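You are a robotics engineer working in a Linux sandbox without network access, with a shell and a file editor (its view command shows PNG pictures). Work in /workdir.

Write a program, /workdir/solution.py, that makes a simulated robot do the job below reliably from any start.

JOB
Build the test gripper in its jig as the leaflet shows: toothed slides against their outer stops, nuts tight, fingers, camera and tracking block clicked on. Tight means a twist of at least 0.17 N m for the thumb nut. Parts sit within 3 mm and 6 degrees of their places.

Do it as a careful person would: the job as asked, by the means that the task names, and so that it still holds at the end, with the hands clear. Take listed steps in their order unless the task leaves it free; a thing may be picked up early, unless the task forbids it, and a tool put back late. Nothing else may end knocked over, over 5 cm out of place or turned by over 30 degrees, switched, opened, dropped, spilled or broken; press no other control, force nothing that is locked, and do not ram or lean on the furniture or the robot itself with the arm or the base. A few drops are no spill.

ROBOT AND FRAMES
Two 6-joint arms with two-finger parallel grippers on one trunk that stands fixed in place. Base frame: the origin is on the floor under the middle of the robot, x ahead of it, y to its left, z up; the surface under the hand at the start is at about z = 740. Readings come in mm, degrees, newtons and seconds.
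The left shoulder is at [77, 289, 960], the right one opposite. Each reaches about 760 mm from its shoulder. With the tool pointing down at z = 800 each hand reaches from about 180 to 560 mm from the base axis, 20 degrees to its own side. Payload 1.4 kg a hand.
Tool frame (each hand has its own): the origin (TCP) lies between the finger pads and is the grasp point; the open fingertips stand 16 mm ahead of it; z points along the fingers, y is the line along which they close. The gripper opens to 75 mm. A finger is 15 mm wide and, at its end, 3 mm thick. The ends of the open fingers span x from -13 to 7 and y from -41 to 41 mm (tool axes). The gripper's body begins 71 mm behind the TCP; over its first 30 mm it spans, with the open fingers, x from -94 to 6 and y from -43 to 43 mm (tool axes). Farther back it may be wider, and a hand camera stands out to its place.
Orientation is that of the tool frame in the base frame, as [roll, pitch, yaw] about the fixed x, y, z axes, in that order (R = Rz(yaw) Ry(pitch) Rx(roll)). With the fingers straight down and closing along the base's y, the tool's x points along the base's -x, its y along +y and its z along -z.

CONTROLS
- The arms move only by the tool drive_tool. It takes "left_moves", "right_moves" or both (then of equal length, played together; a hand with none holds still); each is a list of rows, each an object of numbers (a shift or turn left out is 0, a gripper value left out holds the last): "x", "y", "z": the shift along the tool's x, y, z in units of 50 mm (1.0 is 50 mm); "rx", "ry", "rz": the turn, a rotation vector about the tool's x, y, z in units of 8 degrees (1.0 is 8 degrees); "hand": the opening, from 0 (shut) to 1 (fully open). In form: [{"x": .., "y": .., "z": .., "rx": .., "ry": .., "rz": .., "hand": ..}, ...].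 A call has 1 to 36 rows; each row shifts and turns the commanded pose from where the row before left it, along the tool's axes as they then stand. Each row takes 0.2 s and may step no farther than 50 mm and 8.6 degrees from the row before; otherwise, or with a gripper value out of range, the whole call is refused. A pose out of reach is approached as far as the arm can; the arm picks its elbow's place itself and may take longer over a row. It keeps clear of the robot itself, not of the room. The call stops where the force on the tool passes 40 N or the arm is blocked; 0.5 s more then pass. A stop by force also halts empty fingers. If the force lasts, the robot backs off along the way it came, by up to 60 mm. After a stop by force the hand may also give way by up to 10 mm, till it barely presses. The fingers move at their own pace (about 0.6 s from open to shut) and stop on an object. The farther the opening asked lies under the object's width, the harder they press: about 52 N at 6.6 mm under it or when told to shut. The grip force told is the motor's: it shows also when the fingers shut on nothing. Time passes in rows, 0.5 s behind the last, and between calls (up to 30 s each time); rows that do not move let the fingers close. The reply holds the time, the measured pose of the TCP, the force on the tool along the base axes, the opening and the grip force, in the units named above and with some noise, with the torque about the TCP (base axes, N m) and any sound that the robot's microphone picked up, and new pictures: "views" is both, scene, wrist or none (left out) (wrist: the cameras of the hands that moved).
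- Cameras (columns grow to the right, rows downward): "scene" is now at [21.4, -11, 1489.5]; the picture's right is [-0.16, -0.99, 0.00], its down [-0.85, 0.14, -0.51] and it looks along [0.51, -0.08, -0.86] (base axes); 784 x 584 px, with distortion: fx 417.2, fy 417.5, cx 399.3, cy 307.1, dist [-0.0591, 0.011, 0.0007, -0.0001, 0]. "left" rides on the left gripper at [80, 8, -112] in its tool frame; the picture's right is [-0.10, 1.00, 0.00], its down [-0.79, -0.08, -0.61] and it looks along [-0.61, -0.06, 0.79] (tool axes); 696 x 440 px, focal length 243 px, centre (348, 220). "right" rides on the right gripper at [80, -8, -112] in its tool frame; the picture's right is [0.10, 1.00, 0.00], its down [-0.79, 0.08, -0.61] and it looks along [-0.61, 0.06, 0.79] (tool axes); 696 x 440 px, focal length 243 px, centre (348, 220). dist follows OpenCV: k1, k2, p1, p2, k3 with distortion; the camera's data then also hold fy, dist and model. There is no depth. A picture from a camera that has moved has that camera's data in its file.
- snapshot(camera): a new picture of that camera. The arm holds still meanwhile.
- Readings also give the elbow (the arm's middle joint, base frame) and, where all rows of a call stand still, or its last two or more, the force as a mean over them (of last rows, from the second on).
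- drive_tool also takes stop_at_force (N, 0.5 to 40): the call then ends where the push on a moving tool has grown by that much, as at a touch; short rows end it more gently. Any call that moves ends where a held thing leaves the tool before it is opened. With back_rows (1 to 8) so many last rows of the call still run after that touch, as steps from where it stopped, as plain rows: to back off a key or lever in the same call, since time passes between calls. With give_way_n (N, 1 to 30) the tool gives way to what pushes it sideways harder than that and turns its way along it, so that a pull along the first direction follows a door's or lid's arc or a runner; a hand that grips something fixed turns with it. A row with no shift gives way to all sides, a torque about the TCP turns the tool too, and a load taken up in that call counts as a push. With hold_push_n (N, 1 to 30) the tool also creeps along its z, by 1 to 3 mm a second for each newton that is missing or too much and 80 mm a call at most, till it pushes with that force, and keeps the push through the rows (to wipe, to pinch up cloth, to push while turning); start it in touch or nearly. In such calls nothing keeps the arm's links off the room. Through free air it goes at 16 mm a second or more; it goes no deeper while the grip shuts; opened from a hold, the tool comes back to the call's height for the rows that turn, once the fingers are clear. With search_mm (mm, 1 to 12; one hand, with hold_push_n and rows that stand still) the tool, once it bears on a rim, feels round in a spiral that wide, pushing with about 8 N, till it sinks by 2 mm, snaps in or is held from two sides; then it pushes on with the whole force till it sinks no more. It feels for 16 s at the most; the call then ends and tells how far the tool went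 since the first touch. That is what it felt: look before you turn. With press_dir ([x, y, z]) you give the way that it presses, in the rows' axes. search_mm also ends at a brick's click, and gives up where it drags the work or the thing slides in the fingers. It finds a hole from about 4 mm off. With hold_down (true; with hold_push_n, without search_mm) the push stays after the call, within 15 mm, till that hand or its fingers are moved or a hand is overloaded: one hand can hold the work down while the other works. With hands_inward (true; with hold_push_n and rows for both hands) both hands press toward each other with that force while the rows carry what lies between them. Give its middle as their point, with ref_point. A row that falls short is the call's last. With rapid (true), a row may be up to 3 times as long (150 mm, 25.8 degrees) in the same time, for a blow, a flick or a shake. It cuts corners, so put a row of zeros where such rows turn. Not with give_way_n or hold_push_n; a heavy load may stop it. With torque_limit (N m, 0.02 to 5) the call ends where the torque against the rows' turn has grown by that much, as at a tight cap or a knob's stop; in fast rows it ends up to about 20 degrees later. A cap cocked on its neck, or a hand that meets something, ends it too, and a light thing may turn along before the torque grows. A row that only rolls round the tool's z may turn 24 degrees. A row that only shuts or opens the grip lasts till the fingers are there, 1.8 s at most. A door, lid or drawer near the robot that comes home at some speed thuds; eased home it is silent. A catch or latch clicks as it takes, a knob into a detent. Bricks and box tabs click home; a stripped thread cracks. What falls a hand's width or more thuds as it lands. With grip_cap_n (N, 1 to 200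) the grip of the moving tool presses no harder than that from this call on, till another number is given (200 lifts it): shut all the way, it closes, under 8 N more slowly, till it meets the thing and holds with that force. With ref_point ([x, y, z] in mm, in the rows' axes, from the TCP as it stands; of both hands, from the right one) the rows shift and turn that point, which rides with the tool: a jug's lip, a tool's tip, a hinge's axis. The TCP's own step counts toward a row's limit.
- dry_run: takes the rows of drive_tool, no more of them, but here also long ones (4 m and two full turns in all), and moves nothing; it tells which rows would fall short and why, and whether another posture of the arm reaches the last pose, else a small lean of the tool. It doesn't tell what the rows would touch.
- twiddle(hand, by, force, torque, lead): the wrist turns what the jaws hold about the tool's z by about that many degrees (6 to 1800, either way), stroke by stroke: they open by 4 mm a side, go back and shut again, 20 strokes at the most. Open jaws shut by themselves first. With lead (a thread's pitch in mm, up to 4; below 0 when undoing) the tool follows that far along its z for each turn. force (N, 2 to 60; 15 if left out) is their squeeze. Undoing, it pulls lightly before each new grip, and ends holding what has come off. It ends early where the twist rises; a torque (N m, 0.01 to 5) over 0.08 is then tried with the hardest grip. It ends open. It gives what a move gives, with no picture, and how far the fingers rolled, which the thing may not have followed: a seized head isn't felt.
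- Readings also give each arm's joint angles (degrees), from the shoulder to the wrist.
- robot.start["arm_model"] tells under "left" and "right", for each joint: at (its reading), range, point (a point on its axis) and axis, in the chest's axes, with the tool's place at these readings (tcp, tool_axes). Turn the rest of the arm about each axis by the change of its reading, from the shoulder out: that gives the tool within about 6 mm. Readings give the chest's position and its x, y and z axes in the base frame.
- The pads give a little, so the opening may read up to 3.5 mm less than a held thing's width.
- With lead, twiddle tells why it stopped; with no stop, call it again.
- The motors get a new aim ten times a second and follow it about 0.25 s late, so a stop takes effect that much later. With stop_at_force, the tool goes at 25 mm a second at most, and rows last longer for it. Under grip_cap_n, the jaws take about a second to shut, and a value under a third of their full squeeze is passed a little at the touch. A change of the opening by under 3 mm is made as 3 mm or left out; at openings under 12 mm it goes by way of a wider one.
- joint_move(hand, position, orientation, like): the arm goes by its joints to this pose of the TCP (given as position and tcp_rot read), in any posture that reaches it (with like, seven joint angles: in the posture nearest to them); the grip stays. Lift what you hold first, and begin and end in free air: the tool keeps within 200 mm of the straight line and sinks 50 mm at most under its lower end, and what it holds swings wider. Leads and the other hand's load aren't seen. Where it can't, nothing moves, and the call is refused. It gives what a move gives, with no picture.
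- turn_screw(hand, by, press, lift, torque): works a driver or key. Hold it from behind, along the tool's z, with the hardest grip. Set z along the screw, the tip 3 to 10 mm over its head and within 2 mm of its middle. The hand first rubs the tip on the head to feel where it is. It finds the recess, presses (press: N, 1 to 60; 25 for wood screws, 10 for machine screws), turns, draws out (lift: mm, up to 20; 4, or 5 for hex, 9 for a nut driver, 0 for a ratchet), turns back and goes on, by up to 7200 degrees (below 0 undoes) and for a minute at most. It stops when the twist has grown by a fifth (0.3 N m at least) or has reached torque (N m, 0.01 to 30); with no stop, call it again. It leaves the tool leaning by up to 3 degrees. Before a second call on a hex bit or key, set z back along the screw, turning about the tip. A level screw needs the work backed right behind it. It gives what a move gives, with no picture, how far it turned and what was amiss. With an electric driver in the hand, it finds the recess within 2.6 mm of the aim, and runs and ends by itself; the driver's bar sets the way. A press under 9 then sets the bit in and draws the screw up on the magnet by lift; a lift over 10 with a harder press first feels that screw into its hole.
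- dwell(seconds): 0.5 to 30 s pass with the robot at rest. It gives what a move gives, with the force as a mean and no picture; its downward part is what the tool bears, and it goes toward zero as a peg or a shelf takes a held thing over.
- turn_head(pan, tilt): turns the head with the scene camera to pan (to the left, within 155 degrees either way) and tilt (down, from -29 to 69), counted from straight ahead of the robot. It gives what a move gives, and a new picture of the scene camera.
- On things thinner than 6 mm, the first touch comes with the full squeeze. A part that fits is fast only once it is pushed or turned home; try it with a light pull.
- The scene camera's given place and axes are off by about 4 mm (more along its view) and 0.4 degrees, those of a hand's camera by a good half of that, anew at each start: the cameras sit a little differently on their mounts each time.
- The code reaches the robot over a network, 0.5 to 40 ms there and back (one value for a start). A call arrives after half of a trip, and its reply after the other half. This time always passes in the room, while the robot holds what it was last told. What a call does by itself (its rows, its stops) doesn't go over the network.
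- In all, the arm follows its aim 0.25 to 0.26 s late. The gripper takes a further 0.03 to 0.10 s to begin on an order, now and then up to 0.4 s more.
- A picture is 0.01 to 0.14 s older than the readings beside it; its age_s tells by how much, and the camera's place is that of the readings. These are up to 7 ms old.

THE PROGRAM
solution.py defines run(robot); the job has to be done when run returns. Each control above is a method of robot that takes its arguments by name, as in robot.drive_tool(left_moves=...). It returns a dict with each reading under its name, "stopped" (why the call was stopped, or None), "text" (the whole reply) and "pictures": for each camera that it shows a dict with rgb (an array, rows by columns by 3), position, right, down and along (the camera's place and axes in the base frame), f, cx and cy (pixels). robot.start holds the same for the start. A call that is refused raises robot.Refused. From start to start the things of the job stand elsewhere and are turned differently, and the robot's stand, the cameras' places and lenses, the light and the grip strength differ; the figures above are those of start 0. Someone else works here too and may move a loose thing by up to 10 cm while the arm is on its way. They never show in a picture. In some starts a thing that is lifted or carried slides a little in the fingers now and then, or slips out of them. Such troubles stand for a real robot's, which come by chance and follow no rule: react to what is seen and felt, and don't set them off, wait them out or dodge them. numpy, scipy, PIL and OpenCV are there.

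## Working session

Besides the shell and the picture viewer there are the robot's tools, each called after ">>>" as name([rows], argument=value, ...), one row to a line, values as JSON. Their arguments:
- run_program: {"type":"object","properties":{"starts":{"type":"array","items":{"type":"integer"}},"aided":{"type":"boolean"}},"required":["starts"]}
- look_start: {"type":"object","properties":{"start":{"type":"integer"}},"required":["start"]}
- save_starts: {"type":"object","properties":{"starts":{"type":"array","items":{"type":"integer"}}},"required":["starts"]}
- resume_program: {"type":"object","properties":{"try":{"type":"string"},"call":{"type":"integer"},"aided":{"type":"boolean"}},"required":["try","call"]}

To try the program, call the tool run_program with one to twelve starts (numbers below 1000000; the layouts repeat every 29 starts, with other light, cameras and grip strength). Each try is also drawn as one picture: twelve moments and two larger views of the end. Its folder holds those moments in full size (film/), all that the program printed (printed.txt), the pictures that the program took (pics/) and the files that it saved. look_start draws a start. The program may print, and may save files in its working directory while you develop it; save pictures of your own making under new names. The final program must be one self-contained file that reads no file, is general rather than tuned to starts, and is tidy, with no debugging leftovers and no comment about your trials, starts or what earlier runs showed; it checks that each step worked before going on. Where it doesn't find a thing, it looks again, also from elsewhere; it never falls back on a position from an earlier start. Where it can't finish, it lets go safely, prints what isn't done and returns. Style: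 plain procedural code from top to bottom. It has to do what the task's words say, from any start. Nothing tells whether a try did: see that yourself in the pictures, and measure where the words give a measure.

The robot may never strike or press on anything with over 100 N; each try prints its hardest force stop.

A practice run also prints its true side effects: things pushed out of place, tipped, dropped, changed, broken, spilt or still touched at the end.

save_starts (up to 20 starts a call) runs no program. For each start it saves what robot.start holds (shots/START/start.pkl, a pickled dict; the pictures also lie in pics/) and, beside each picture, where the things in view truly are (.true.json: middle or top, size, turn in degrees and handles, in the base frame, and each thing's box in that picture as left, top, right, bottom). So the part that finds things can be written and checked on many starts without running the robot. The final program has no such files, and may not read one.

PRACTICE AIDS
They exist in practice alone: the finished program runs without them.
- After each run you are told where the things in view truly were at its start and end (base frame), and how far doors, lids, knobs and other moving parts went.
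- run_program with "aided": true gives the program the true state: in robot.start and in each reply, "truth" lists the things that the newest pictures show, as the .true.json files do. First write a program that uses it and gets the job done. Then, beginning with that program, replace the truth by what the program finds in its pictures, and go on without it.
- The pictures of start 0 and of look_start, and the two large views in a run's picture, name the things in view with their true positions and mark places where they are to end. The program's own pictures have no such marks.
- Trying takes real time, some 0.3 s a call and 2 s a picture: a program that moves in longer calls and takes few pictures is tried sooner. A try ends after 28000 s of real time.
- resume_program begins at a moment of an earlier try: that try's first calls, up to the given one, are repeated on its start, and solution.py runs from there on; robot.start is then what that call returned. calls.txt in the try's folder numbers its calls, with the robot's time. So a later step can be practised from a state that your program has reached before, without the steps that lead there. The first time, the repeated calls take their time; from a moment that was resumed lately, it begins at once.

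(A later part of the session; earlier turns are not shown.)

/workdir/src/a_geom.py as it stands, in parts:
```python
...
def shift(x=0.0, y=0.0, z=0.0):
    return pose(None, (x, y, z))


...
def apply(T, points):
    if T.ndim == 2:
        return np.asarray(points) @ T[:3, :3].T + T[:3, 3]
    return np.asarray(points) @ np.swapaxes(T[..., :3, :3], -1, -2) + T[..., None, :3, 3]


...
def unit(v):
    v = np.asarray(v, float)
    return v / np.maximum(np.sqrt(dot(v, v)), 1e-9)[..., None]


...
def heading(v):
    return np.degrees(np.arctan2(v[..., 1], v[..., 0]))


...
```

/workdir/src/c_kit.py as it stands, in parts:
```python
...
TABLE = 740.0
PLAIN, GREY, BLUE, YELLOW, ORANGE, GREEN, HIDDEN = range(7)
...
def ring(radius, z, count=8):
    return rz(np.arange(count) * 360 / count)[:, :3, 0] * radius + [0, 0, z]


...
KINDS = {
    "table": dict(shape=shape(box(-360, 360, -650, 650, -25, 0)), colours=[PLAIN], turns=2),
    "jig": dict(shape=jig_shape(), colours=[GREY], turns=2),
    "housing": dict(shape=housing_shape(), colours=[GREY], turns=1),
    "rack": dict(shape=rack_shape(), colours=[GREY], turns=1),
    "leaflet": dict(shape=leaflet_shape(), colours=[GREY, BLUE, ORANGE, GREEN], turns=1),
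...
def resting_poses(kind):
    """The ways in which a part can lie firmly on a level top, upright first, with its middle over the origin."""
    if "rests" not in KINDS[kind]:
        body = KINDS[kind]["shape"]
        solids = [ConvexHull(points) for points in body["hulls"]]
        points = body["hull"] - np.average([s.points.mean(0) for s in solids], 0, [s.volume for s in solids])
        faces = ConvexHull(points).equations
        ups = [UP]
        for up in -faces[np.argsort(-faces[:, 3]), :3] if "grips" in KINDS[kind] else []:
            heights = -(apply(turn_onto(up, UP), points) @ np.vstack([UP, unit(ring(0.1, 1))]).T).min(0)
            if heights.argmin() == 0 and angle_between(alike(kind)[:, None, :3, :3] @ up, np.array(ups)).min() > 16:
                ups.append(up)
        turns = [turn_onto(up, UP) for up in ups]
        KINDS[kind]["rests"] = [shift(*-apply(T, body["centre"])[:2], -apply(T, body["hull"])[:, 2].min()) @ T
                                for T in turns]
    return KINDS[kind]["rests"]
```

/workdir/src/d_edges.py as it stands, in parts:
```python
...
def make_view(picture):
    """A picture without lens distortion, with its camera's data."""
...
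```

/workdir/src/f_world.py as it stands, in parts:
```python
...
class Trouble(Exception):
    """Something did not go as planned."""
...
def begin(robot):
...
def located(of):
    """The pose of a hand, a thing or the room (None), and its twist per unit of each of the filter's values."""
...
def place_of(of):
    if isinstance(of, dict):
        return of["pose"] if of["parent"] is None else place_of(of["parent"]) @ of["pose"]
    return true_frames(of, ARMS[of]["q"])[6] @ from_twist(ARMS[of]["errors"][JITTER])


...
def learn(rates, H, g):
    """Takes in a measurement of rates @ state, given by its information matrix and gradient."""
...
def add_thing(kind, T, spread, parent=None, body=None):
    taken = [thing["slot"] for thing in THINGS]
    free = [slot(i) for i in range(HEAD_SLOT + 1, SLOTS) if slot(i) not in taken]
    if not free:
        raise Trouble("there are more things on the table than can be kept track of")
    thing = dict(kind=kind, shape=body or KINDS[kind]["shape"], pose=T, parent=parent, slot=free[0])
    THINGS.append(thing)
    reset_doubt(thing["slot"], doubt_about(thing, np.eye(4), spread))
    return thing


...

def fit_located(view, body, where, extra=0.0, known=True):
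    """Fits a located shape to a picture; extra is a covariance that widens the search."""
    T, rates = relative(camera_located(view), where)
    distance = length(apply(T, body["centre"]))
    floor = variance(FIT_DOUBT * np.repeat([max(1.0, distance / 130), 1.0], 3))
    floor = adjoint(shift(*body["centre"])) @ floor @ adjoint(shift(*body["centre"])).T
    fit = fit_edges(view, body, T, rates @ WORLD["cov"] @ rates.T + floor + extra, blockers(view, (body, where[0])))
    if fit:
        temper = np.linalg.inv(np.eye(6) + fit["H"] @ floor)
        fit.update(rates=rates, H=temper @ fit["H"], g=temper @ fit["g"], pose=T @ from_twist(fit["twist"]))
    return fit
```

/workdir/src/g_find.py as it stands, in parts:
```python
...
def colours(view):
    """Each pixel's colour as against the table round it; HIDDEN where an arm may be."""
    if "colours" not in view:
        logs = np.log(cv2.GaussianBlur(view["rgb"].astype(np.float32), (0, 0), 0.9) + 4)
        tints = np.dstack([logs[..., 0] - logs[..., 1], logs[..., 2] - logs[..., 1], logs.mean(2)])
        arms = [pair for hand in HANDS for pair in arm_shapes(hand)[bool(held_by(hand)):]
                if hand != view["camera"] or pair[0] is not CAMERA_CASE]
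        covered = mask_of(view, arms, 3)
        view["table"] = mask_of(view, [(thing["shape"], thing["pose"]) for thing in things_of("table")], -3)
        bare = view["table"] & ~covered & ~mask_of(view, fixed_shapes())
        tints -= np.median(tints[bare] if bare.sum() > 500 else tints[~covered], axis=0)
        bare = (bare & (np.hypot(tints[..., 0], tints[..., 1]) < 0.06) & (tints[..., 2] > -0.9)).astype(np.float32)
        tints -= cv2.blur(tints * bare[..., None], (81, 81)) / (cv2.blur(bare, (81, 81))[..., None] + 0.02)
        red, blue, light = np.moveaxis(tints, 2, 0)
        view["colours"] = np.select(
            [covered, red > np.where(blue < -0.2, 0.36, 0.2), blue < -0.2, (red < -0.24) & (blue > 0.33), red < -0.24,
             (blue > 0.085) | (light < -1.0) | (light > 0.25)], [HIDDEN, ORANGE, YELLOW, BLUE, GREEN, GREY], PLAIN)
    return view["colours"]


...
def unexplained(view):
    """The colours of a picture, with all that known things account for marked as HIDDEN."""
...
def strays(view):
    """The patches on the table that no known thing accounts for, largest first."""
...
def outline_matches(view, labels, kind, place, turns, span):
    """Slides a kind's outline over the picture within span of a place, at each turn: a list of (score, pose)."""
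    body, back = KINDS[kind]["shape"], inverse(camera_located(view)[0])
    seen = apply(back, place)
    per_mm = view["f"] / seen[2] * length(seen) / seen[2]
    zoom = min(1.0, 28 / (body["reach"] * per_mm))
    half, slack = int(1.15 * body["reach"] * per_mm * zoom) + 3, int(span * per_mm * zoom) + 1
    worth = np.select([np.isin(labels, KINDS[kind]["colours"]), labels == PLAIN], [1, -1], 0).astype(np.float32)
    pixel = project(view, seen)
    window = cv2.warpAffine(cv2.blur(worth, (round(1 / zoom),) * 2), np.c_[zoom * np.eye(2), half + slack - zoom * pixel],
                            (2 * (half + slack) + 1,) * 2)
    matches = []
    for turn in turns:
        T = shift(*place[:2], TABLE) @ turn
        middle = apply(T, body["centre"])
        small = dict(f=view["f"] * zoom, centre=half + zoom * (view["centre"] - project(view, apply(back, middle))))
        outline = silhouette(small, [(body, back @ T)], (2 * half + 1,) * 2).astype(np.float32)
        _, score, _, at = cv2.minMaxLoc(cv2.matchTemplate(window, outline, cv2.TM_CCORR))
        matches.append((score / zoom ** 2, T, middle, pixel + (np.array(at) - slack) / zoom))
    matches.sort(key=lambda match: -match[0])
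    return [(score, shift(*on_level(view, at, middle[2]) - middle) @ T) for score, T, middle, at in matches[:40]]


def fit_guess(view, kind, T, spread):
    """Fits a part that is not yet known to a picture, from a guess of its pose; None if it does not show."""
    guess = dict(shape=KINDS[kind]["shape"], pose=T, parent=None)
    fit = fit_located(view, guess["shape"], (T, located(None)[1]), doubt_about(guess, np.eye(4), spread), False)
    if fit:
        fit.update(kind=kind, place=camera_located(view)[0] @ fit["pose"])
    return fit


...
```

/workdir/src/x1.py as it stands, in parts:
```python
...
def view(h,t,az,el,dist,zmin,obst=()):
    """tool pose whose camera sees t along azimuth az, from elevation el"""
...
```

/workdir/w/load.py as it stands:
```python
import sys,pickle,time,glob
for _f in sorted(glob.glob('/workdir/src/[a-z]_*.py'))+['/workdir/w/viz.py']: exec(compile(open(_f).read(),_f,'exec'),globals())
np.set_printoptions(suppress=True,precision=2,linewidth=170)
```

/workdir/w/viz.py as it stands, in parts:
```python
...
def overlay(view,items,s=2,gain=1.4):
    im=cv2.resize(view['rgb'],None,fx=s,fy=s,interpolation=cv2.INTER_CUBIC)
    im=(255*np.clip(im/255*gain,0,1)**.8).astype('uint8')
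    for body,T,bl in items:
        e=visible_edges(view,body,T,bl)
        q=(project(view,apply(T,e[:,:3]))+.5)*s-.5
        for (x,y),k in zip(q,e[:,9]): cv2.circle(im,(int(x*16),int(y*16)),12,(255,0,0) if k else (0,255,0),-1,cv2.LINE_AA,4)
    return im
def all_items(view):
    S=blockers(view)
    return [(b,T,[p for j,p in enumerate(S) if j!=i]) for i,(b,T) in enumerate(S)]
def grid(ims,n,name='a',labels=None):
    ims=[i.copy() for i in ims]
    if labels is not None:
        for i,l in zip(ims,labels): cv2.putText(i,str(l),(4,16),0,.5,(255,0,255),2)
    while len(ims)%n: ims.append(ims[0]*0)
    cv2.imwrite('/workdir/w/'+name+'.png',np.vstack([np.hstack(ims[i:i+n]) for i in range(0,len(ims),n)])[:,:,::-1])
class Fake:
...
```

View /workdir/w/a.png

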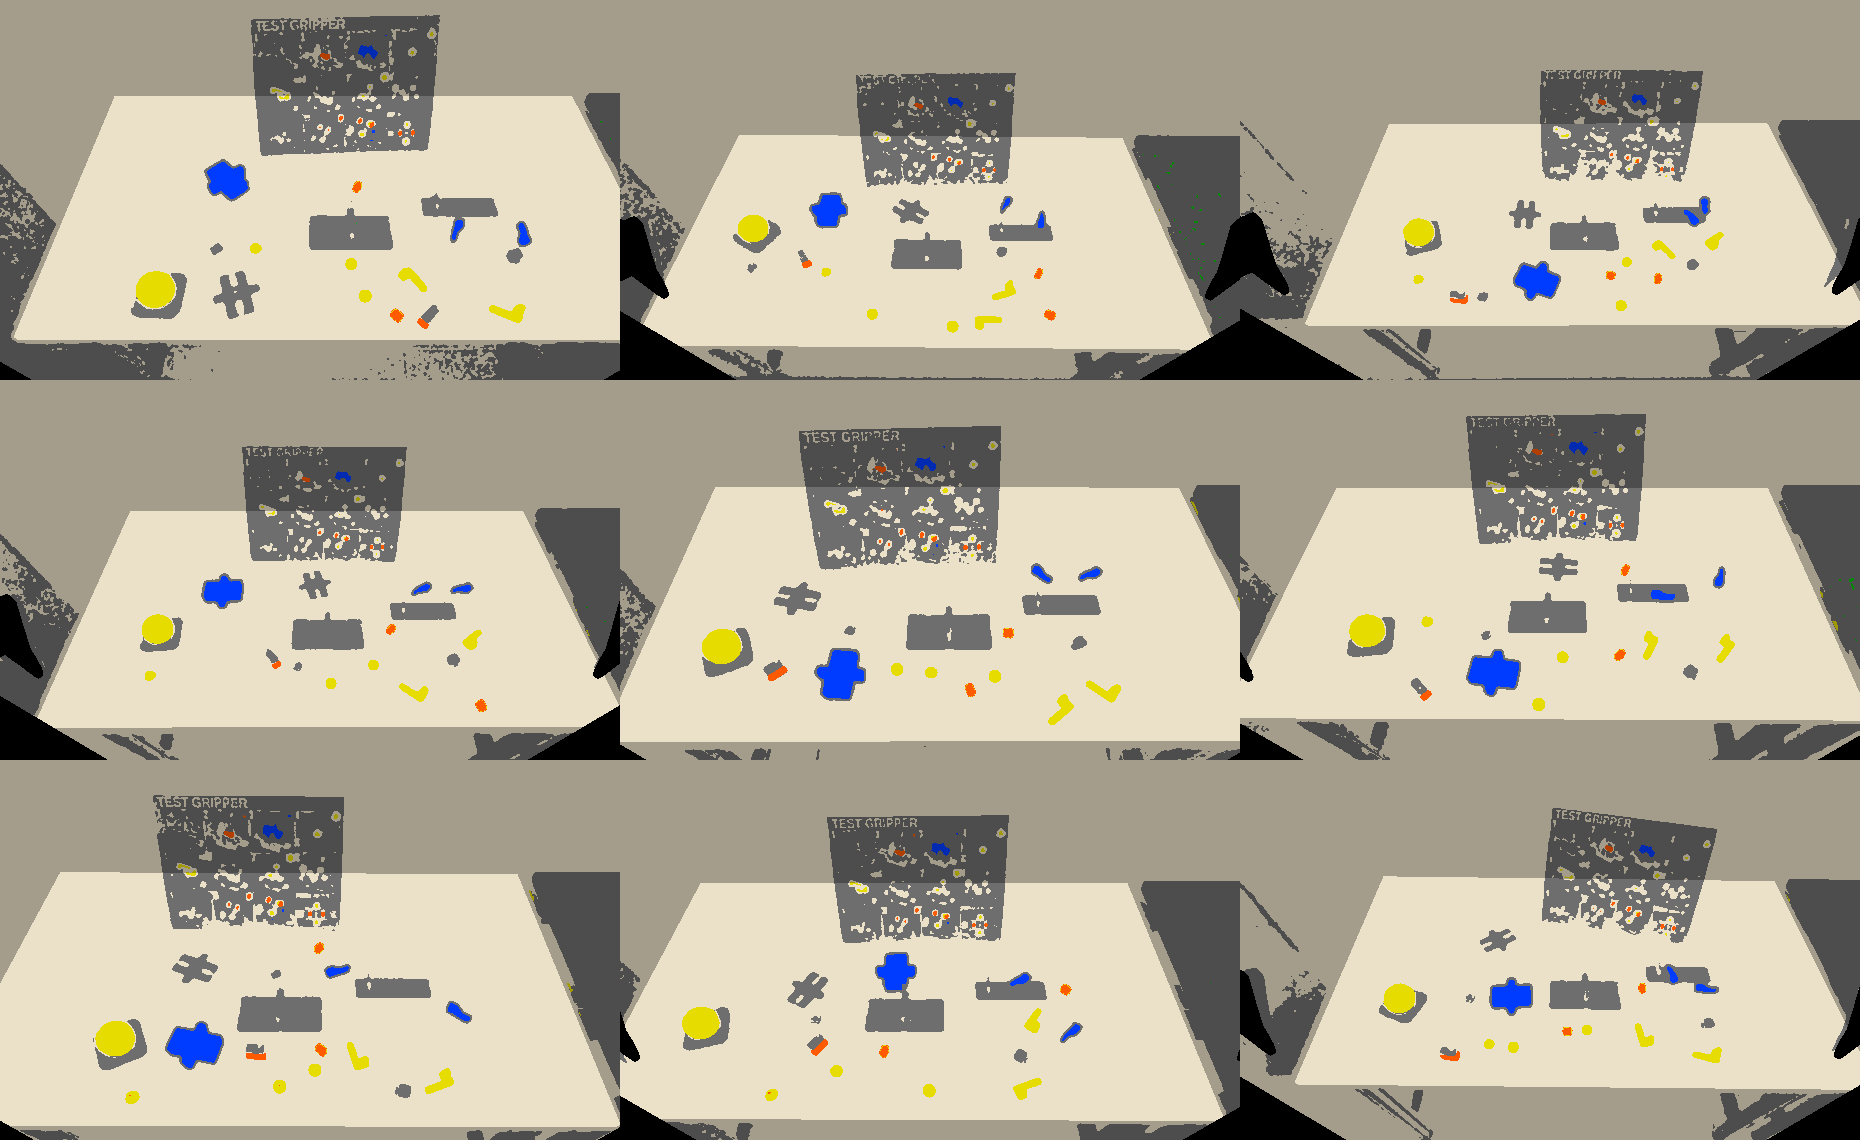

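```bash
cd /workdir && python3 - <<'E'
s=open('/workdir/src/c_kit.py').read()
s=s.replace("unit(ring(0.1, 1))","unit(ring(0.18, 1, 16))")
open('/workdir/src/c_kit.py','w').write(s)
s=open('/workdir/src/f_world.py').read()
s=s.replace("extra=0.0, known=True)","extra=0.0)")
open('/workdir/src/f_world.py','w').write(s)
s=open('/workdir/src/g_find.py').read()
s=s.replace("np.eye(4), spread), False)","np.eye(4), spread))")
s=s.replace('''        view["colours"] = np.select(
            [covered, red > np.where(blue < -0.2, 0.36, 0.2), blue < -0.2, (red < -0.24) & (blue > 0.33), red < -0.24,
             (blue > 0.085) | (light < -1.0) | (light > 0.25)], [HIDDEN, ORANGE, YELLOW, BLUE, GREEN, GREY], PLAIN)''','''        grey = (blue > 0.075) | (light < -1.0) | (light > 0.25)
        if view["camera"] == "scene":
            grey |= np.abs(light - cv2.medianBlur(np.ascontiguousarray(light), 5)) > 0.08
        view["colours"] = np.select([covered, red > np.where(blue < -0.2, 0.36, 0.2), blue < -0.2,
                                     (red < -0.24) & (blue > 0.33), red < -0.24, grey],
                                    [HIDDEN, ORANGE, YELLOW, BLUE, GREEN, GREY], PLAIN)''')
s+='''def take_in(fit):
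    learn(fit["rates"], fit["H"], fit["g"])


def find_fixture(view, kind, span):
    """Adds a thing that stands roughly square to the robot, where its outline and edges fit best."""
    labels, turns = unexplained(view), rz(np.arange(-120, -59, 4.0))
    matches = [outline_matches(view, labels, kind, patch["place"], turns, span)[0]
               for patch in strays(view) if patch["area"] > 2000]
    if not matches:
        raise Trouble(f"the {kind} was not found")
    place = apply(max(matches, key=lambda match: match[0])[1], KINDS[kind]["shape"]["centre"])
    return add_thing(kind, outline_matches(view, labels, kind, place, turns, 20)[0][1], [8, 8, 0.05, 0.05, 0.05, 4])


'''
s=s.replace('''    seen = apply(back, place)
    per_mm''','''    seen = apply(back, place)
    per_mm''')
s=s.replace("        T = shift(*place[:2], TABLE) @ turn\n        middle = apply(T, body[\"centre\"])","        T = shift(*place[:2] - apply(turn, body[\"centre\"])[:2], TABLE) @ turn\n        middle = apply(T, body[\"centre\"])")
open('/workdir/src/g_find.py','w').write(s)
E
cd w && cat > t5.py <<'E'
from load import *
for k in KINDS:
    if 'grips' in KINDS[k]: print(k,[T[2,:3].round(2).tolist() for T in resting_poses(k)])
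ims=[]
def tr(v,t):
    f=fit_located(v,t['shape'],located(t)); take_in(f); return round(f['met'],2),round(f['surprise'],1)
for k in range(12):
    d=pickle.load(open(f'../runs/010_start{k}/scene.pkl','rb')); begin(Fake(d['read'])); v=make_view(d['pic']); v['camera']='scene'
    t0=time.time()
    t=add_thing('table',shift(630,0,740),[25,60,.01,.01,.01,.7]); tr(v,t)
    L=find_fixture(v,'leaflet',130); a=tr(v,L)
    J=find_fixture(v,'jig',30); Hs=add_thing('housing',np.eye(4),[.5,.5,.1,.1,.1,.5],J); b=tr(v,Hs),tr(v,J)
    R=find_fixture(v,'rack',30); c=tr(v,R)
    P=strays(v); T={x['name']:x for x in d['truth']['things']} if isinstance(d['truth'],dict) else {x['name']:x for x in d['truth']}
    print(k,a,b,c,place_of(Hs)[:3,3]-T['gripper housing']['centre'],round(heading(place_of(Hs)[:3,0]),1),len(P),round(min(p['area'] for p in P)),round(time.time()-t0,1))
    im=overlay(v,all_items(v)[:5],1,1.1)
    for p in P: cv2.polylines(im,[cv2.convexHull(p['pixels'].astype(np.int32))],True,(255,0,255))
    ims.append(im[40:440,80:700])
grid(ims[:9],3)
E
python3 t5.py
```

```text
servo [[0.0, 0.0, 1.0], [0.0, 1.0, 0.0], [0.0, -1.0, 0.0], [1.0, 0.0, 0.0], [-1.0, 0.0, 0.0], [-0.54, 0.0, -0.84]]
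card [[0.0, 0.0, 1.0], [-0.99, 0.0, 0.12], [0.0, 0.0, -1.0]]
deck [[0.0, 0.0, 1.0], [0.0, 0.0, -1.0], [-0.45, -0.89, -0.0], [-0.45, 0.89, -0.0], [1.0, 0.0, 0.0]]
pinion [[0.0, 0.0, 1.0], [0.61, 0.61, -0.51], [0.22, -0.84, -0.5], [-0.84, 0.22, -0.5], [0.0, 0.0, -1.0]]
slide [[0.0, 0.0, 1.0], [0.0, 0.7, -0.71], [0.38, -0.93, 0.0], [-0.99, 0.0, -0.15]]
cover [[0.0, 0.0, 1.0], [0.0, 0.0, -1.0]]
nut [[0.0, 0.0, 1.0], [0.0, 0.0, -1.0], [-0.55, 0.55, 0.63], [0.71, -0.71, 0.0]]
block [[0.0, 0.0, 1.0], [0.0, 0.0, -1.0], [-1.0, 0.0, 0.0], [0.0, 1.0, 0.0], [0.0, -1.0, 0.0], [1.0, 0.0, 0.0]]
camera [[0.0, 0.0, 1.0], [0.0, 1.0, 0.0], [0.0, 0.0, -1.0], [0.43, 0.43, -0.79]]
finger [[0.0, 0.0, 1.0], [-0.0, 1.0, -0.0], [0.0, -1.0, 0.0], [0.99, 0.0, 0.12], [-0.94, 0.0, -0.35]]
tip [[0.0, 0.0, 1.0], [1.0, 0.0, 0.0], [0.0, 0.0, -1.0], [0.0, -1.0, 0.0]]Traceback (most recent call last):
  File "/workdir/w/t5.py", line 15, in <module>
    print(k,a,b,c,place_of(Hs)[:3,3]-T['gripper housing']['centre'],round(heading(place_of(Hs)[:3,0]),1),len(P),round(min(p['area'] for p in P)),round(time.time()-t0,1))
                                     ~^^^^^^^^^^^^^^^^^^^
KeyError: 'gripper housing'
```

View /workdir/w/a.png

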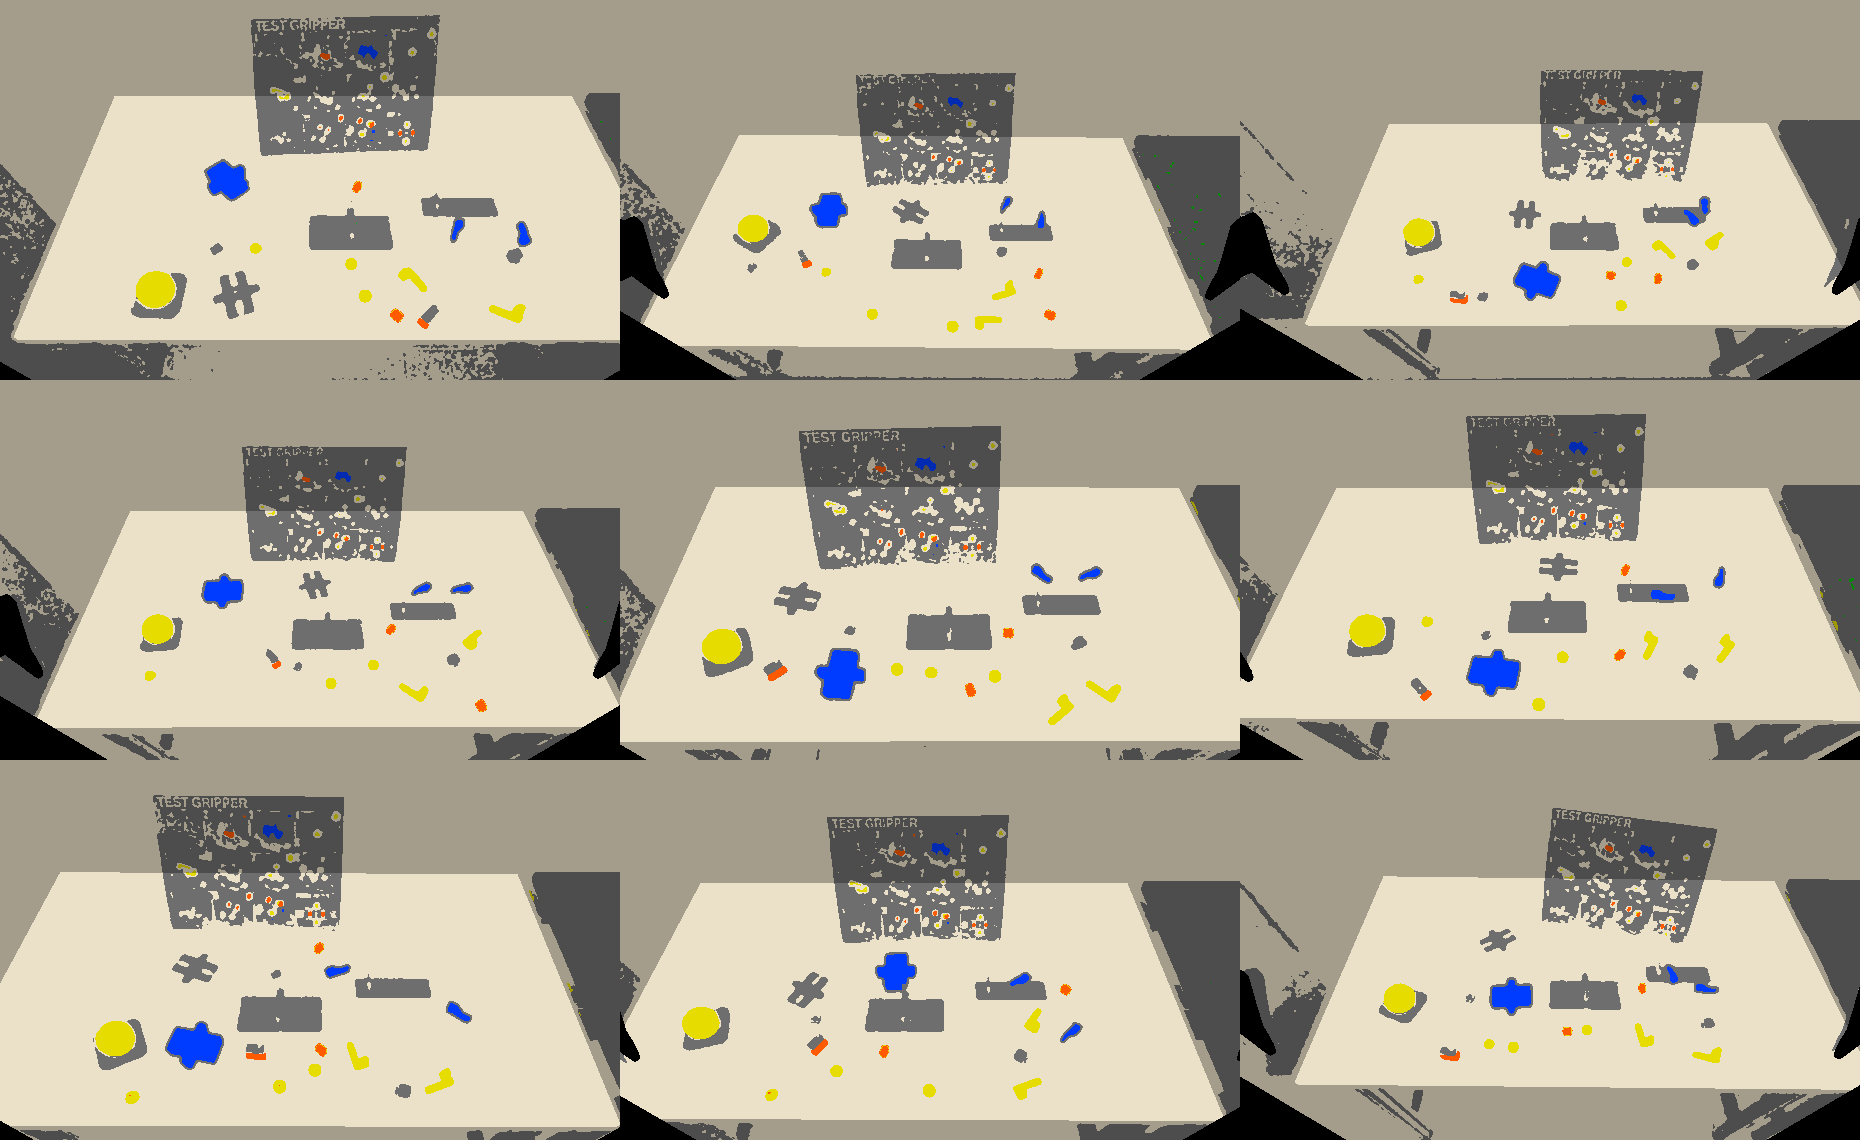

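```bash
cd /workdir && sed -i 's/unit(ring(0.18, 1, 16))/unit(ring(0.12, 1, 16))/' src/c_kit.py && cd w && sed -i "s/place_of(Hs)\[:3,3\]-T\['gripper housing'\]\['centre'\]/place_of(Hs)[:3,3]-T.get('gripper housing',dict(centre=0))['centre']/" t5.py && python3 t5.py
```

```text
servo [[0.0, 0.0, 1.0], [0.0, 1.0, 0.0], [0.0, -1.0, 0.0], [1.0, 0.0, 0.0], [-1.0, 0.0, 0.0], [-0.54, 0.0, -0.84]]
card [[0.0, 0.0, 1.0], [-0.99, 0.0, 0.12], [0.0, 0.0, -1.0]]
deck [[0.0, 0.0, 1.0], [0.0, 0.0, -1.0], [-0.45, -0.89, -0.0], [-0.45, 0.89, -0.0], [0.0, 1.0, 0.0], [1.0, 0.0, 0.0]]
pinion [[0.0, 0.0, 1.0], [0.61, 0.61, -0.51], [0.22, -0.84, -0.5], [-0.84, 0.22, -0.5], [0.0, 0.0, -1.0]]
slide [[0.0, 0.0, 1.0], [0.0, 0.7, -0.71], [0.38, -0.93, 0.0], [-0.99, 0.0, -0.15]]
cover [[0.0, 0.0, 1.0], [0.0, 0.0, -1.0]]
nut [[0.0, 0.0, 1.0], [0.0, 0.0, -1.0], [-0.55, 0.55, 0.63], [0.71, -0.71, 0.0]]
block [[0.0, 0.0, 1.0], [0.0, 0.0, -1.0], [-1.0, 0.0, 0.0], [0.0, 1.0, 0.0], [0.0, -1.0, 0.0], [1.0, 0.0, 0.0]]
camera [[0.0, 0.0, 1.0], [0.0, 1.0, 0.0], [0.0, 0.0, -1.0], [0.43, 0.43, -0.79]]
finger [[0.0, 0.0, 1.0], [-0.0, 1.0, -0.0], [0.0, -1.0, 0.0], [0.99, 0.0, 0.12], [-0.94, 0.0, -0.35]]
tip [[0.0, 0.0, 1.0], [1.0, 0.0, 0.0], [0.0, 0.0, -1.0], [0.0, -1.0, 0.0]]
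0 (np.float64(0.63), np.float64(4.6)) ((np.float64(0.7), np.float64(0.4)), (np.float64(0.7), np.float64(0.2))) (np.float64(0.56), np.float64(0.3)) [541.99 -68.57 740.  ] -90.2 15 297 0.7
1 (np.float64(0.61), np.float64(2.3)) ((np.float64(0.7), np.float64(0.2)), (np.float64(0.61), np.float64(0.1))) (np.float64(0.6), np.float64(0.4)) [496.98  28.84 740.  ] -90.3 15 422 0.6
2 (np.float64(0.65), np.float64(2.5)) ((np.float64(0.71), np.float64(0.3)), (np.float64(0.66), np.float64(0.2))) (np.float64(0.57), np.float64(0.8)) [540.83 -63.44 740.  ] -90.0 16 437 0.6
3 (np.float64(0.6), np.float64(2.7)) ((np.float64(0.7), np.float64(0.3)), (np.float64(0.58), np.float64(0.2))) (np.float64(0.51), np.float64(0.5)) [492.74 -22.9  740.  ] -89.8 15 466 0.6
4 (np.float64(0.55), np.float64(1.0)) ((np.float64(0.7), np.float64(0.3)), (np.float64(0.61), np.float64(0.1))) (np.float64(0.54), np.float64(0.3)) [500.92 -23.37 740.  ] -89.8 17 115 0.7
5 (np.float64(0.6), np.float64(2.9)) ((np.float64(0.72), np.float64(0.2)), (np.float64(0.62), np.float64(0.1))) (np.float64(0.57), np.float64(0.2)) [534.76  30.2  740.  ] -90.4 16 119 0.7
6 (np.float64(0.64), np.float64(1.2)) ((np.float64(0.76), np.float64(0.3)), (np.float64(0.75), np.float64(0.2))) (np.float64(0.66), np.float64(0.4)) [491.62  79.29 740.  ] -90.2 16 373 0.6
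7 (np.float64(0.61), np.float64(0.7)) ((np.float64(0.75), np.float64(0.3)), (np.float64(0.72), np.float64(0.1))) (np.float64(0.66), np.float64(0.3)) [488.26  79.35 740.  ] -90.2 17 120 0.6
8 (np.float64(0.64), np.float64(0.7)) ((np.float64(0.72), np.float64(0.3)), (np.float64(0.7), np.float64(0.2))) (np.float64(0.6), np.float64(0.3)) [546.84 -72.33 740.  ] -90.5 16 308 0.6
9 (np.float64(0.65), np.float64(1.6)) ((np.float64(0.75), np.float64(0.3)), (np.float64(0.66), np.float64(0.2))) (np.float64(0.61), np.float64(0.4)) [500.56 -72.99 740.  ] -89.8 15 474 0.6
10 (np.float64(0.66), np.float64(4.5)) ((np.float64(0.7), np.float64(0.5)), (np.float64(0.69), np.float64(0.1))) (np.float64(0.57), np.float64(0.3)) [494.72  82.02 740.  ] -89.7 15 428 0.6
11 (np.float64(0.62), np.float64(1.6)) ((np.float64(0.78), np.float64(0.3)), (np.float64(0.71), np.float64(0.1))) (np.float64(0.61), np.float64(0.4)) [493.05 -19.27 740.  ] -90.1 18 134 0.6
```

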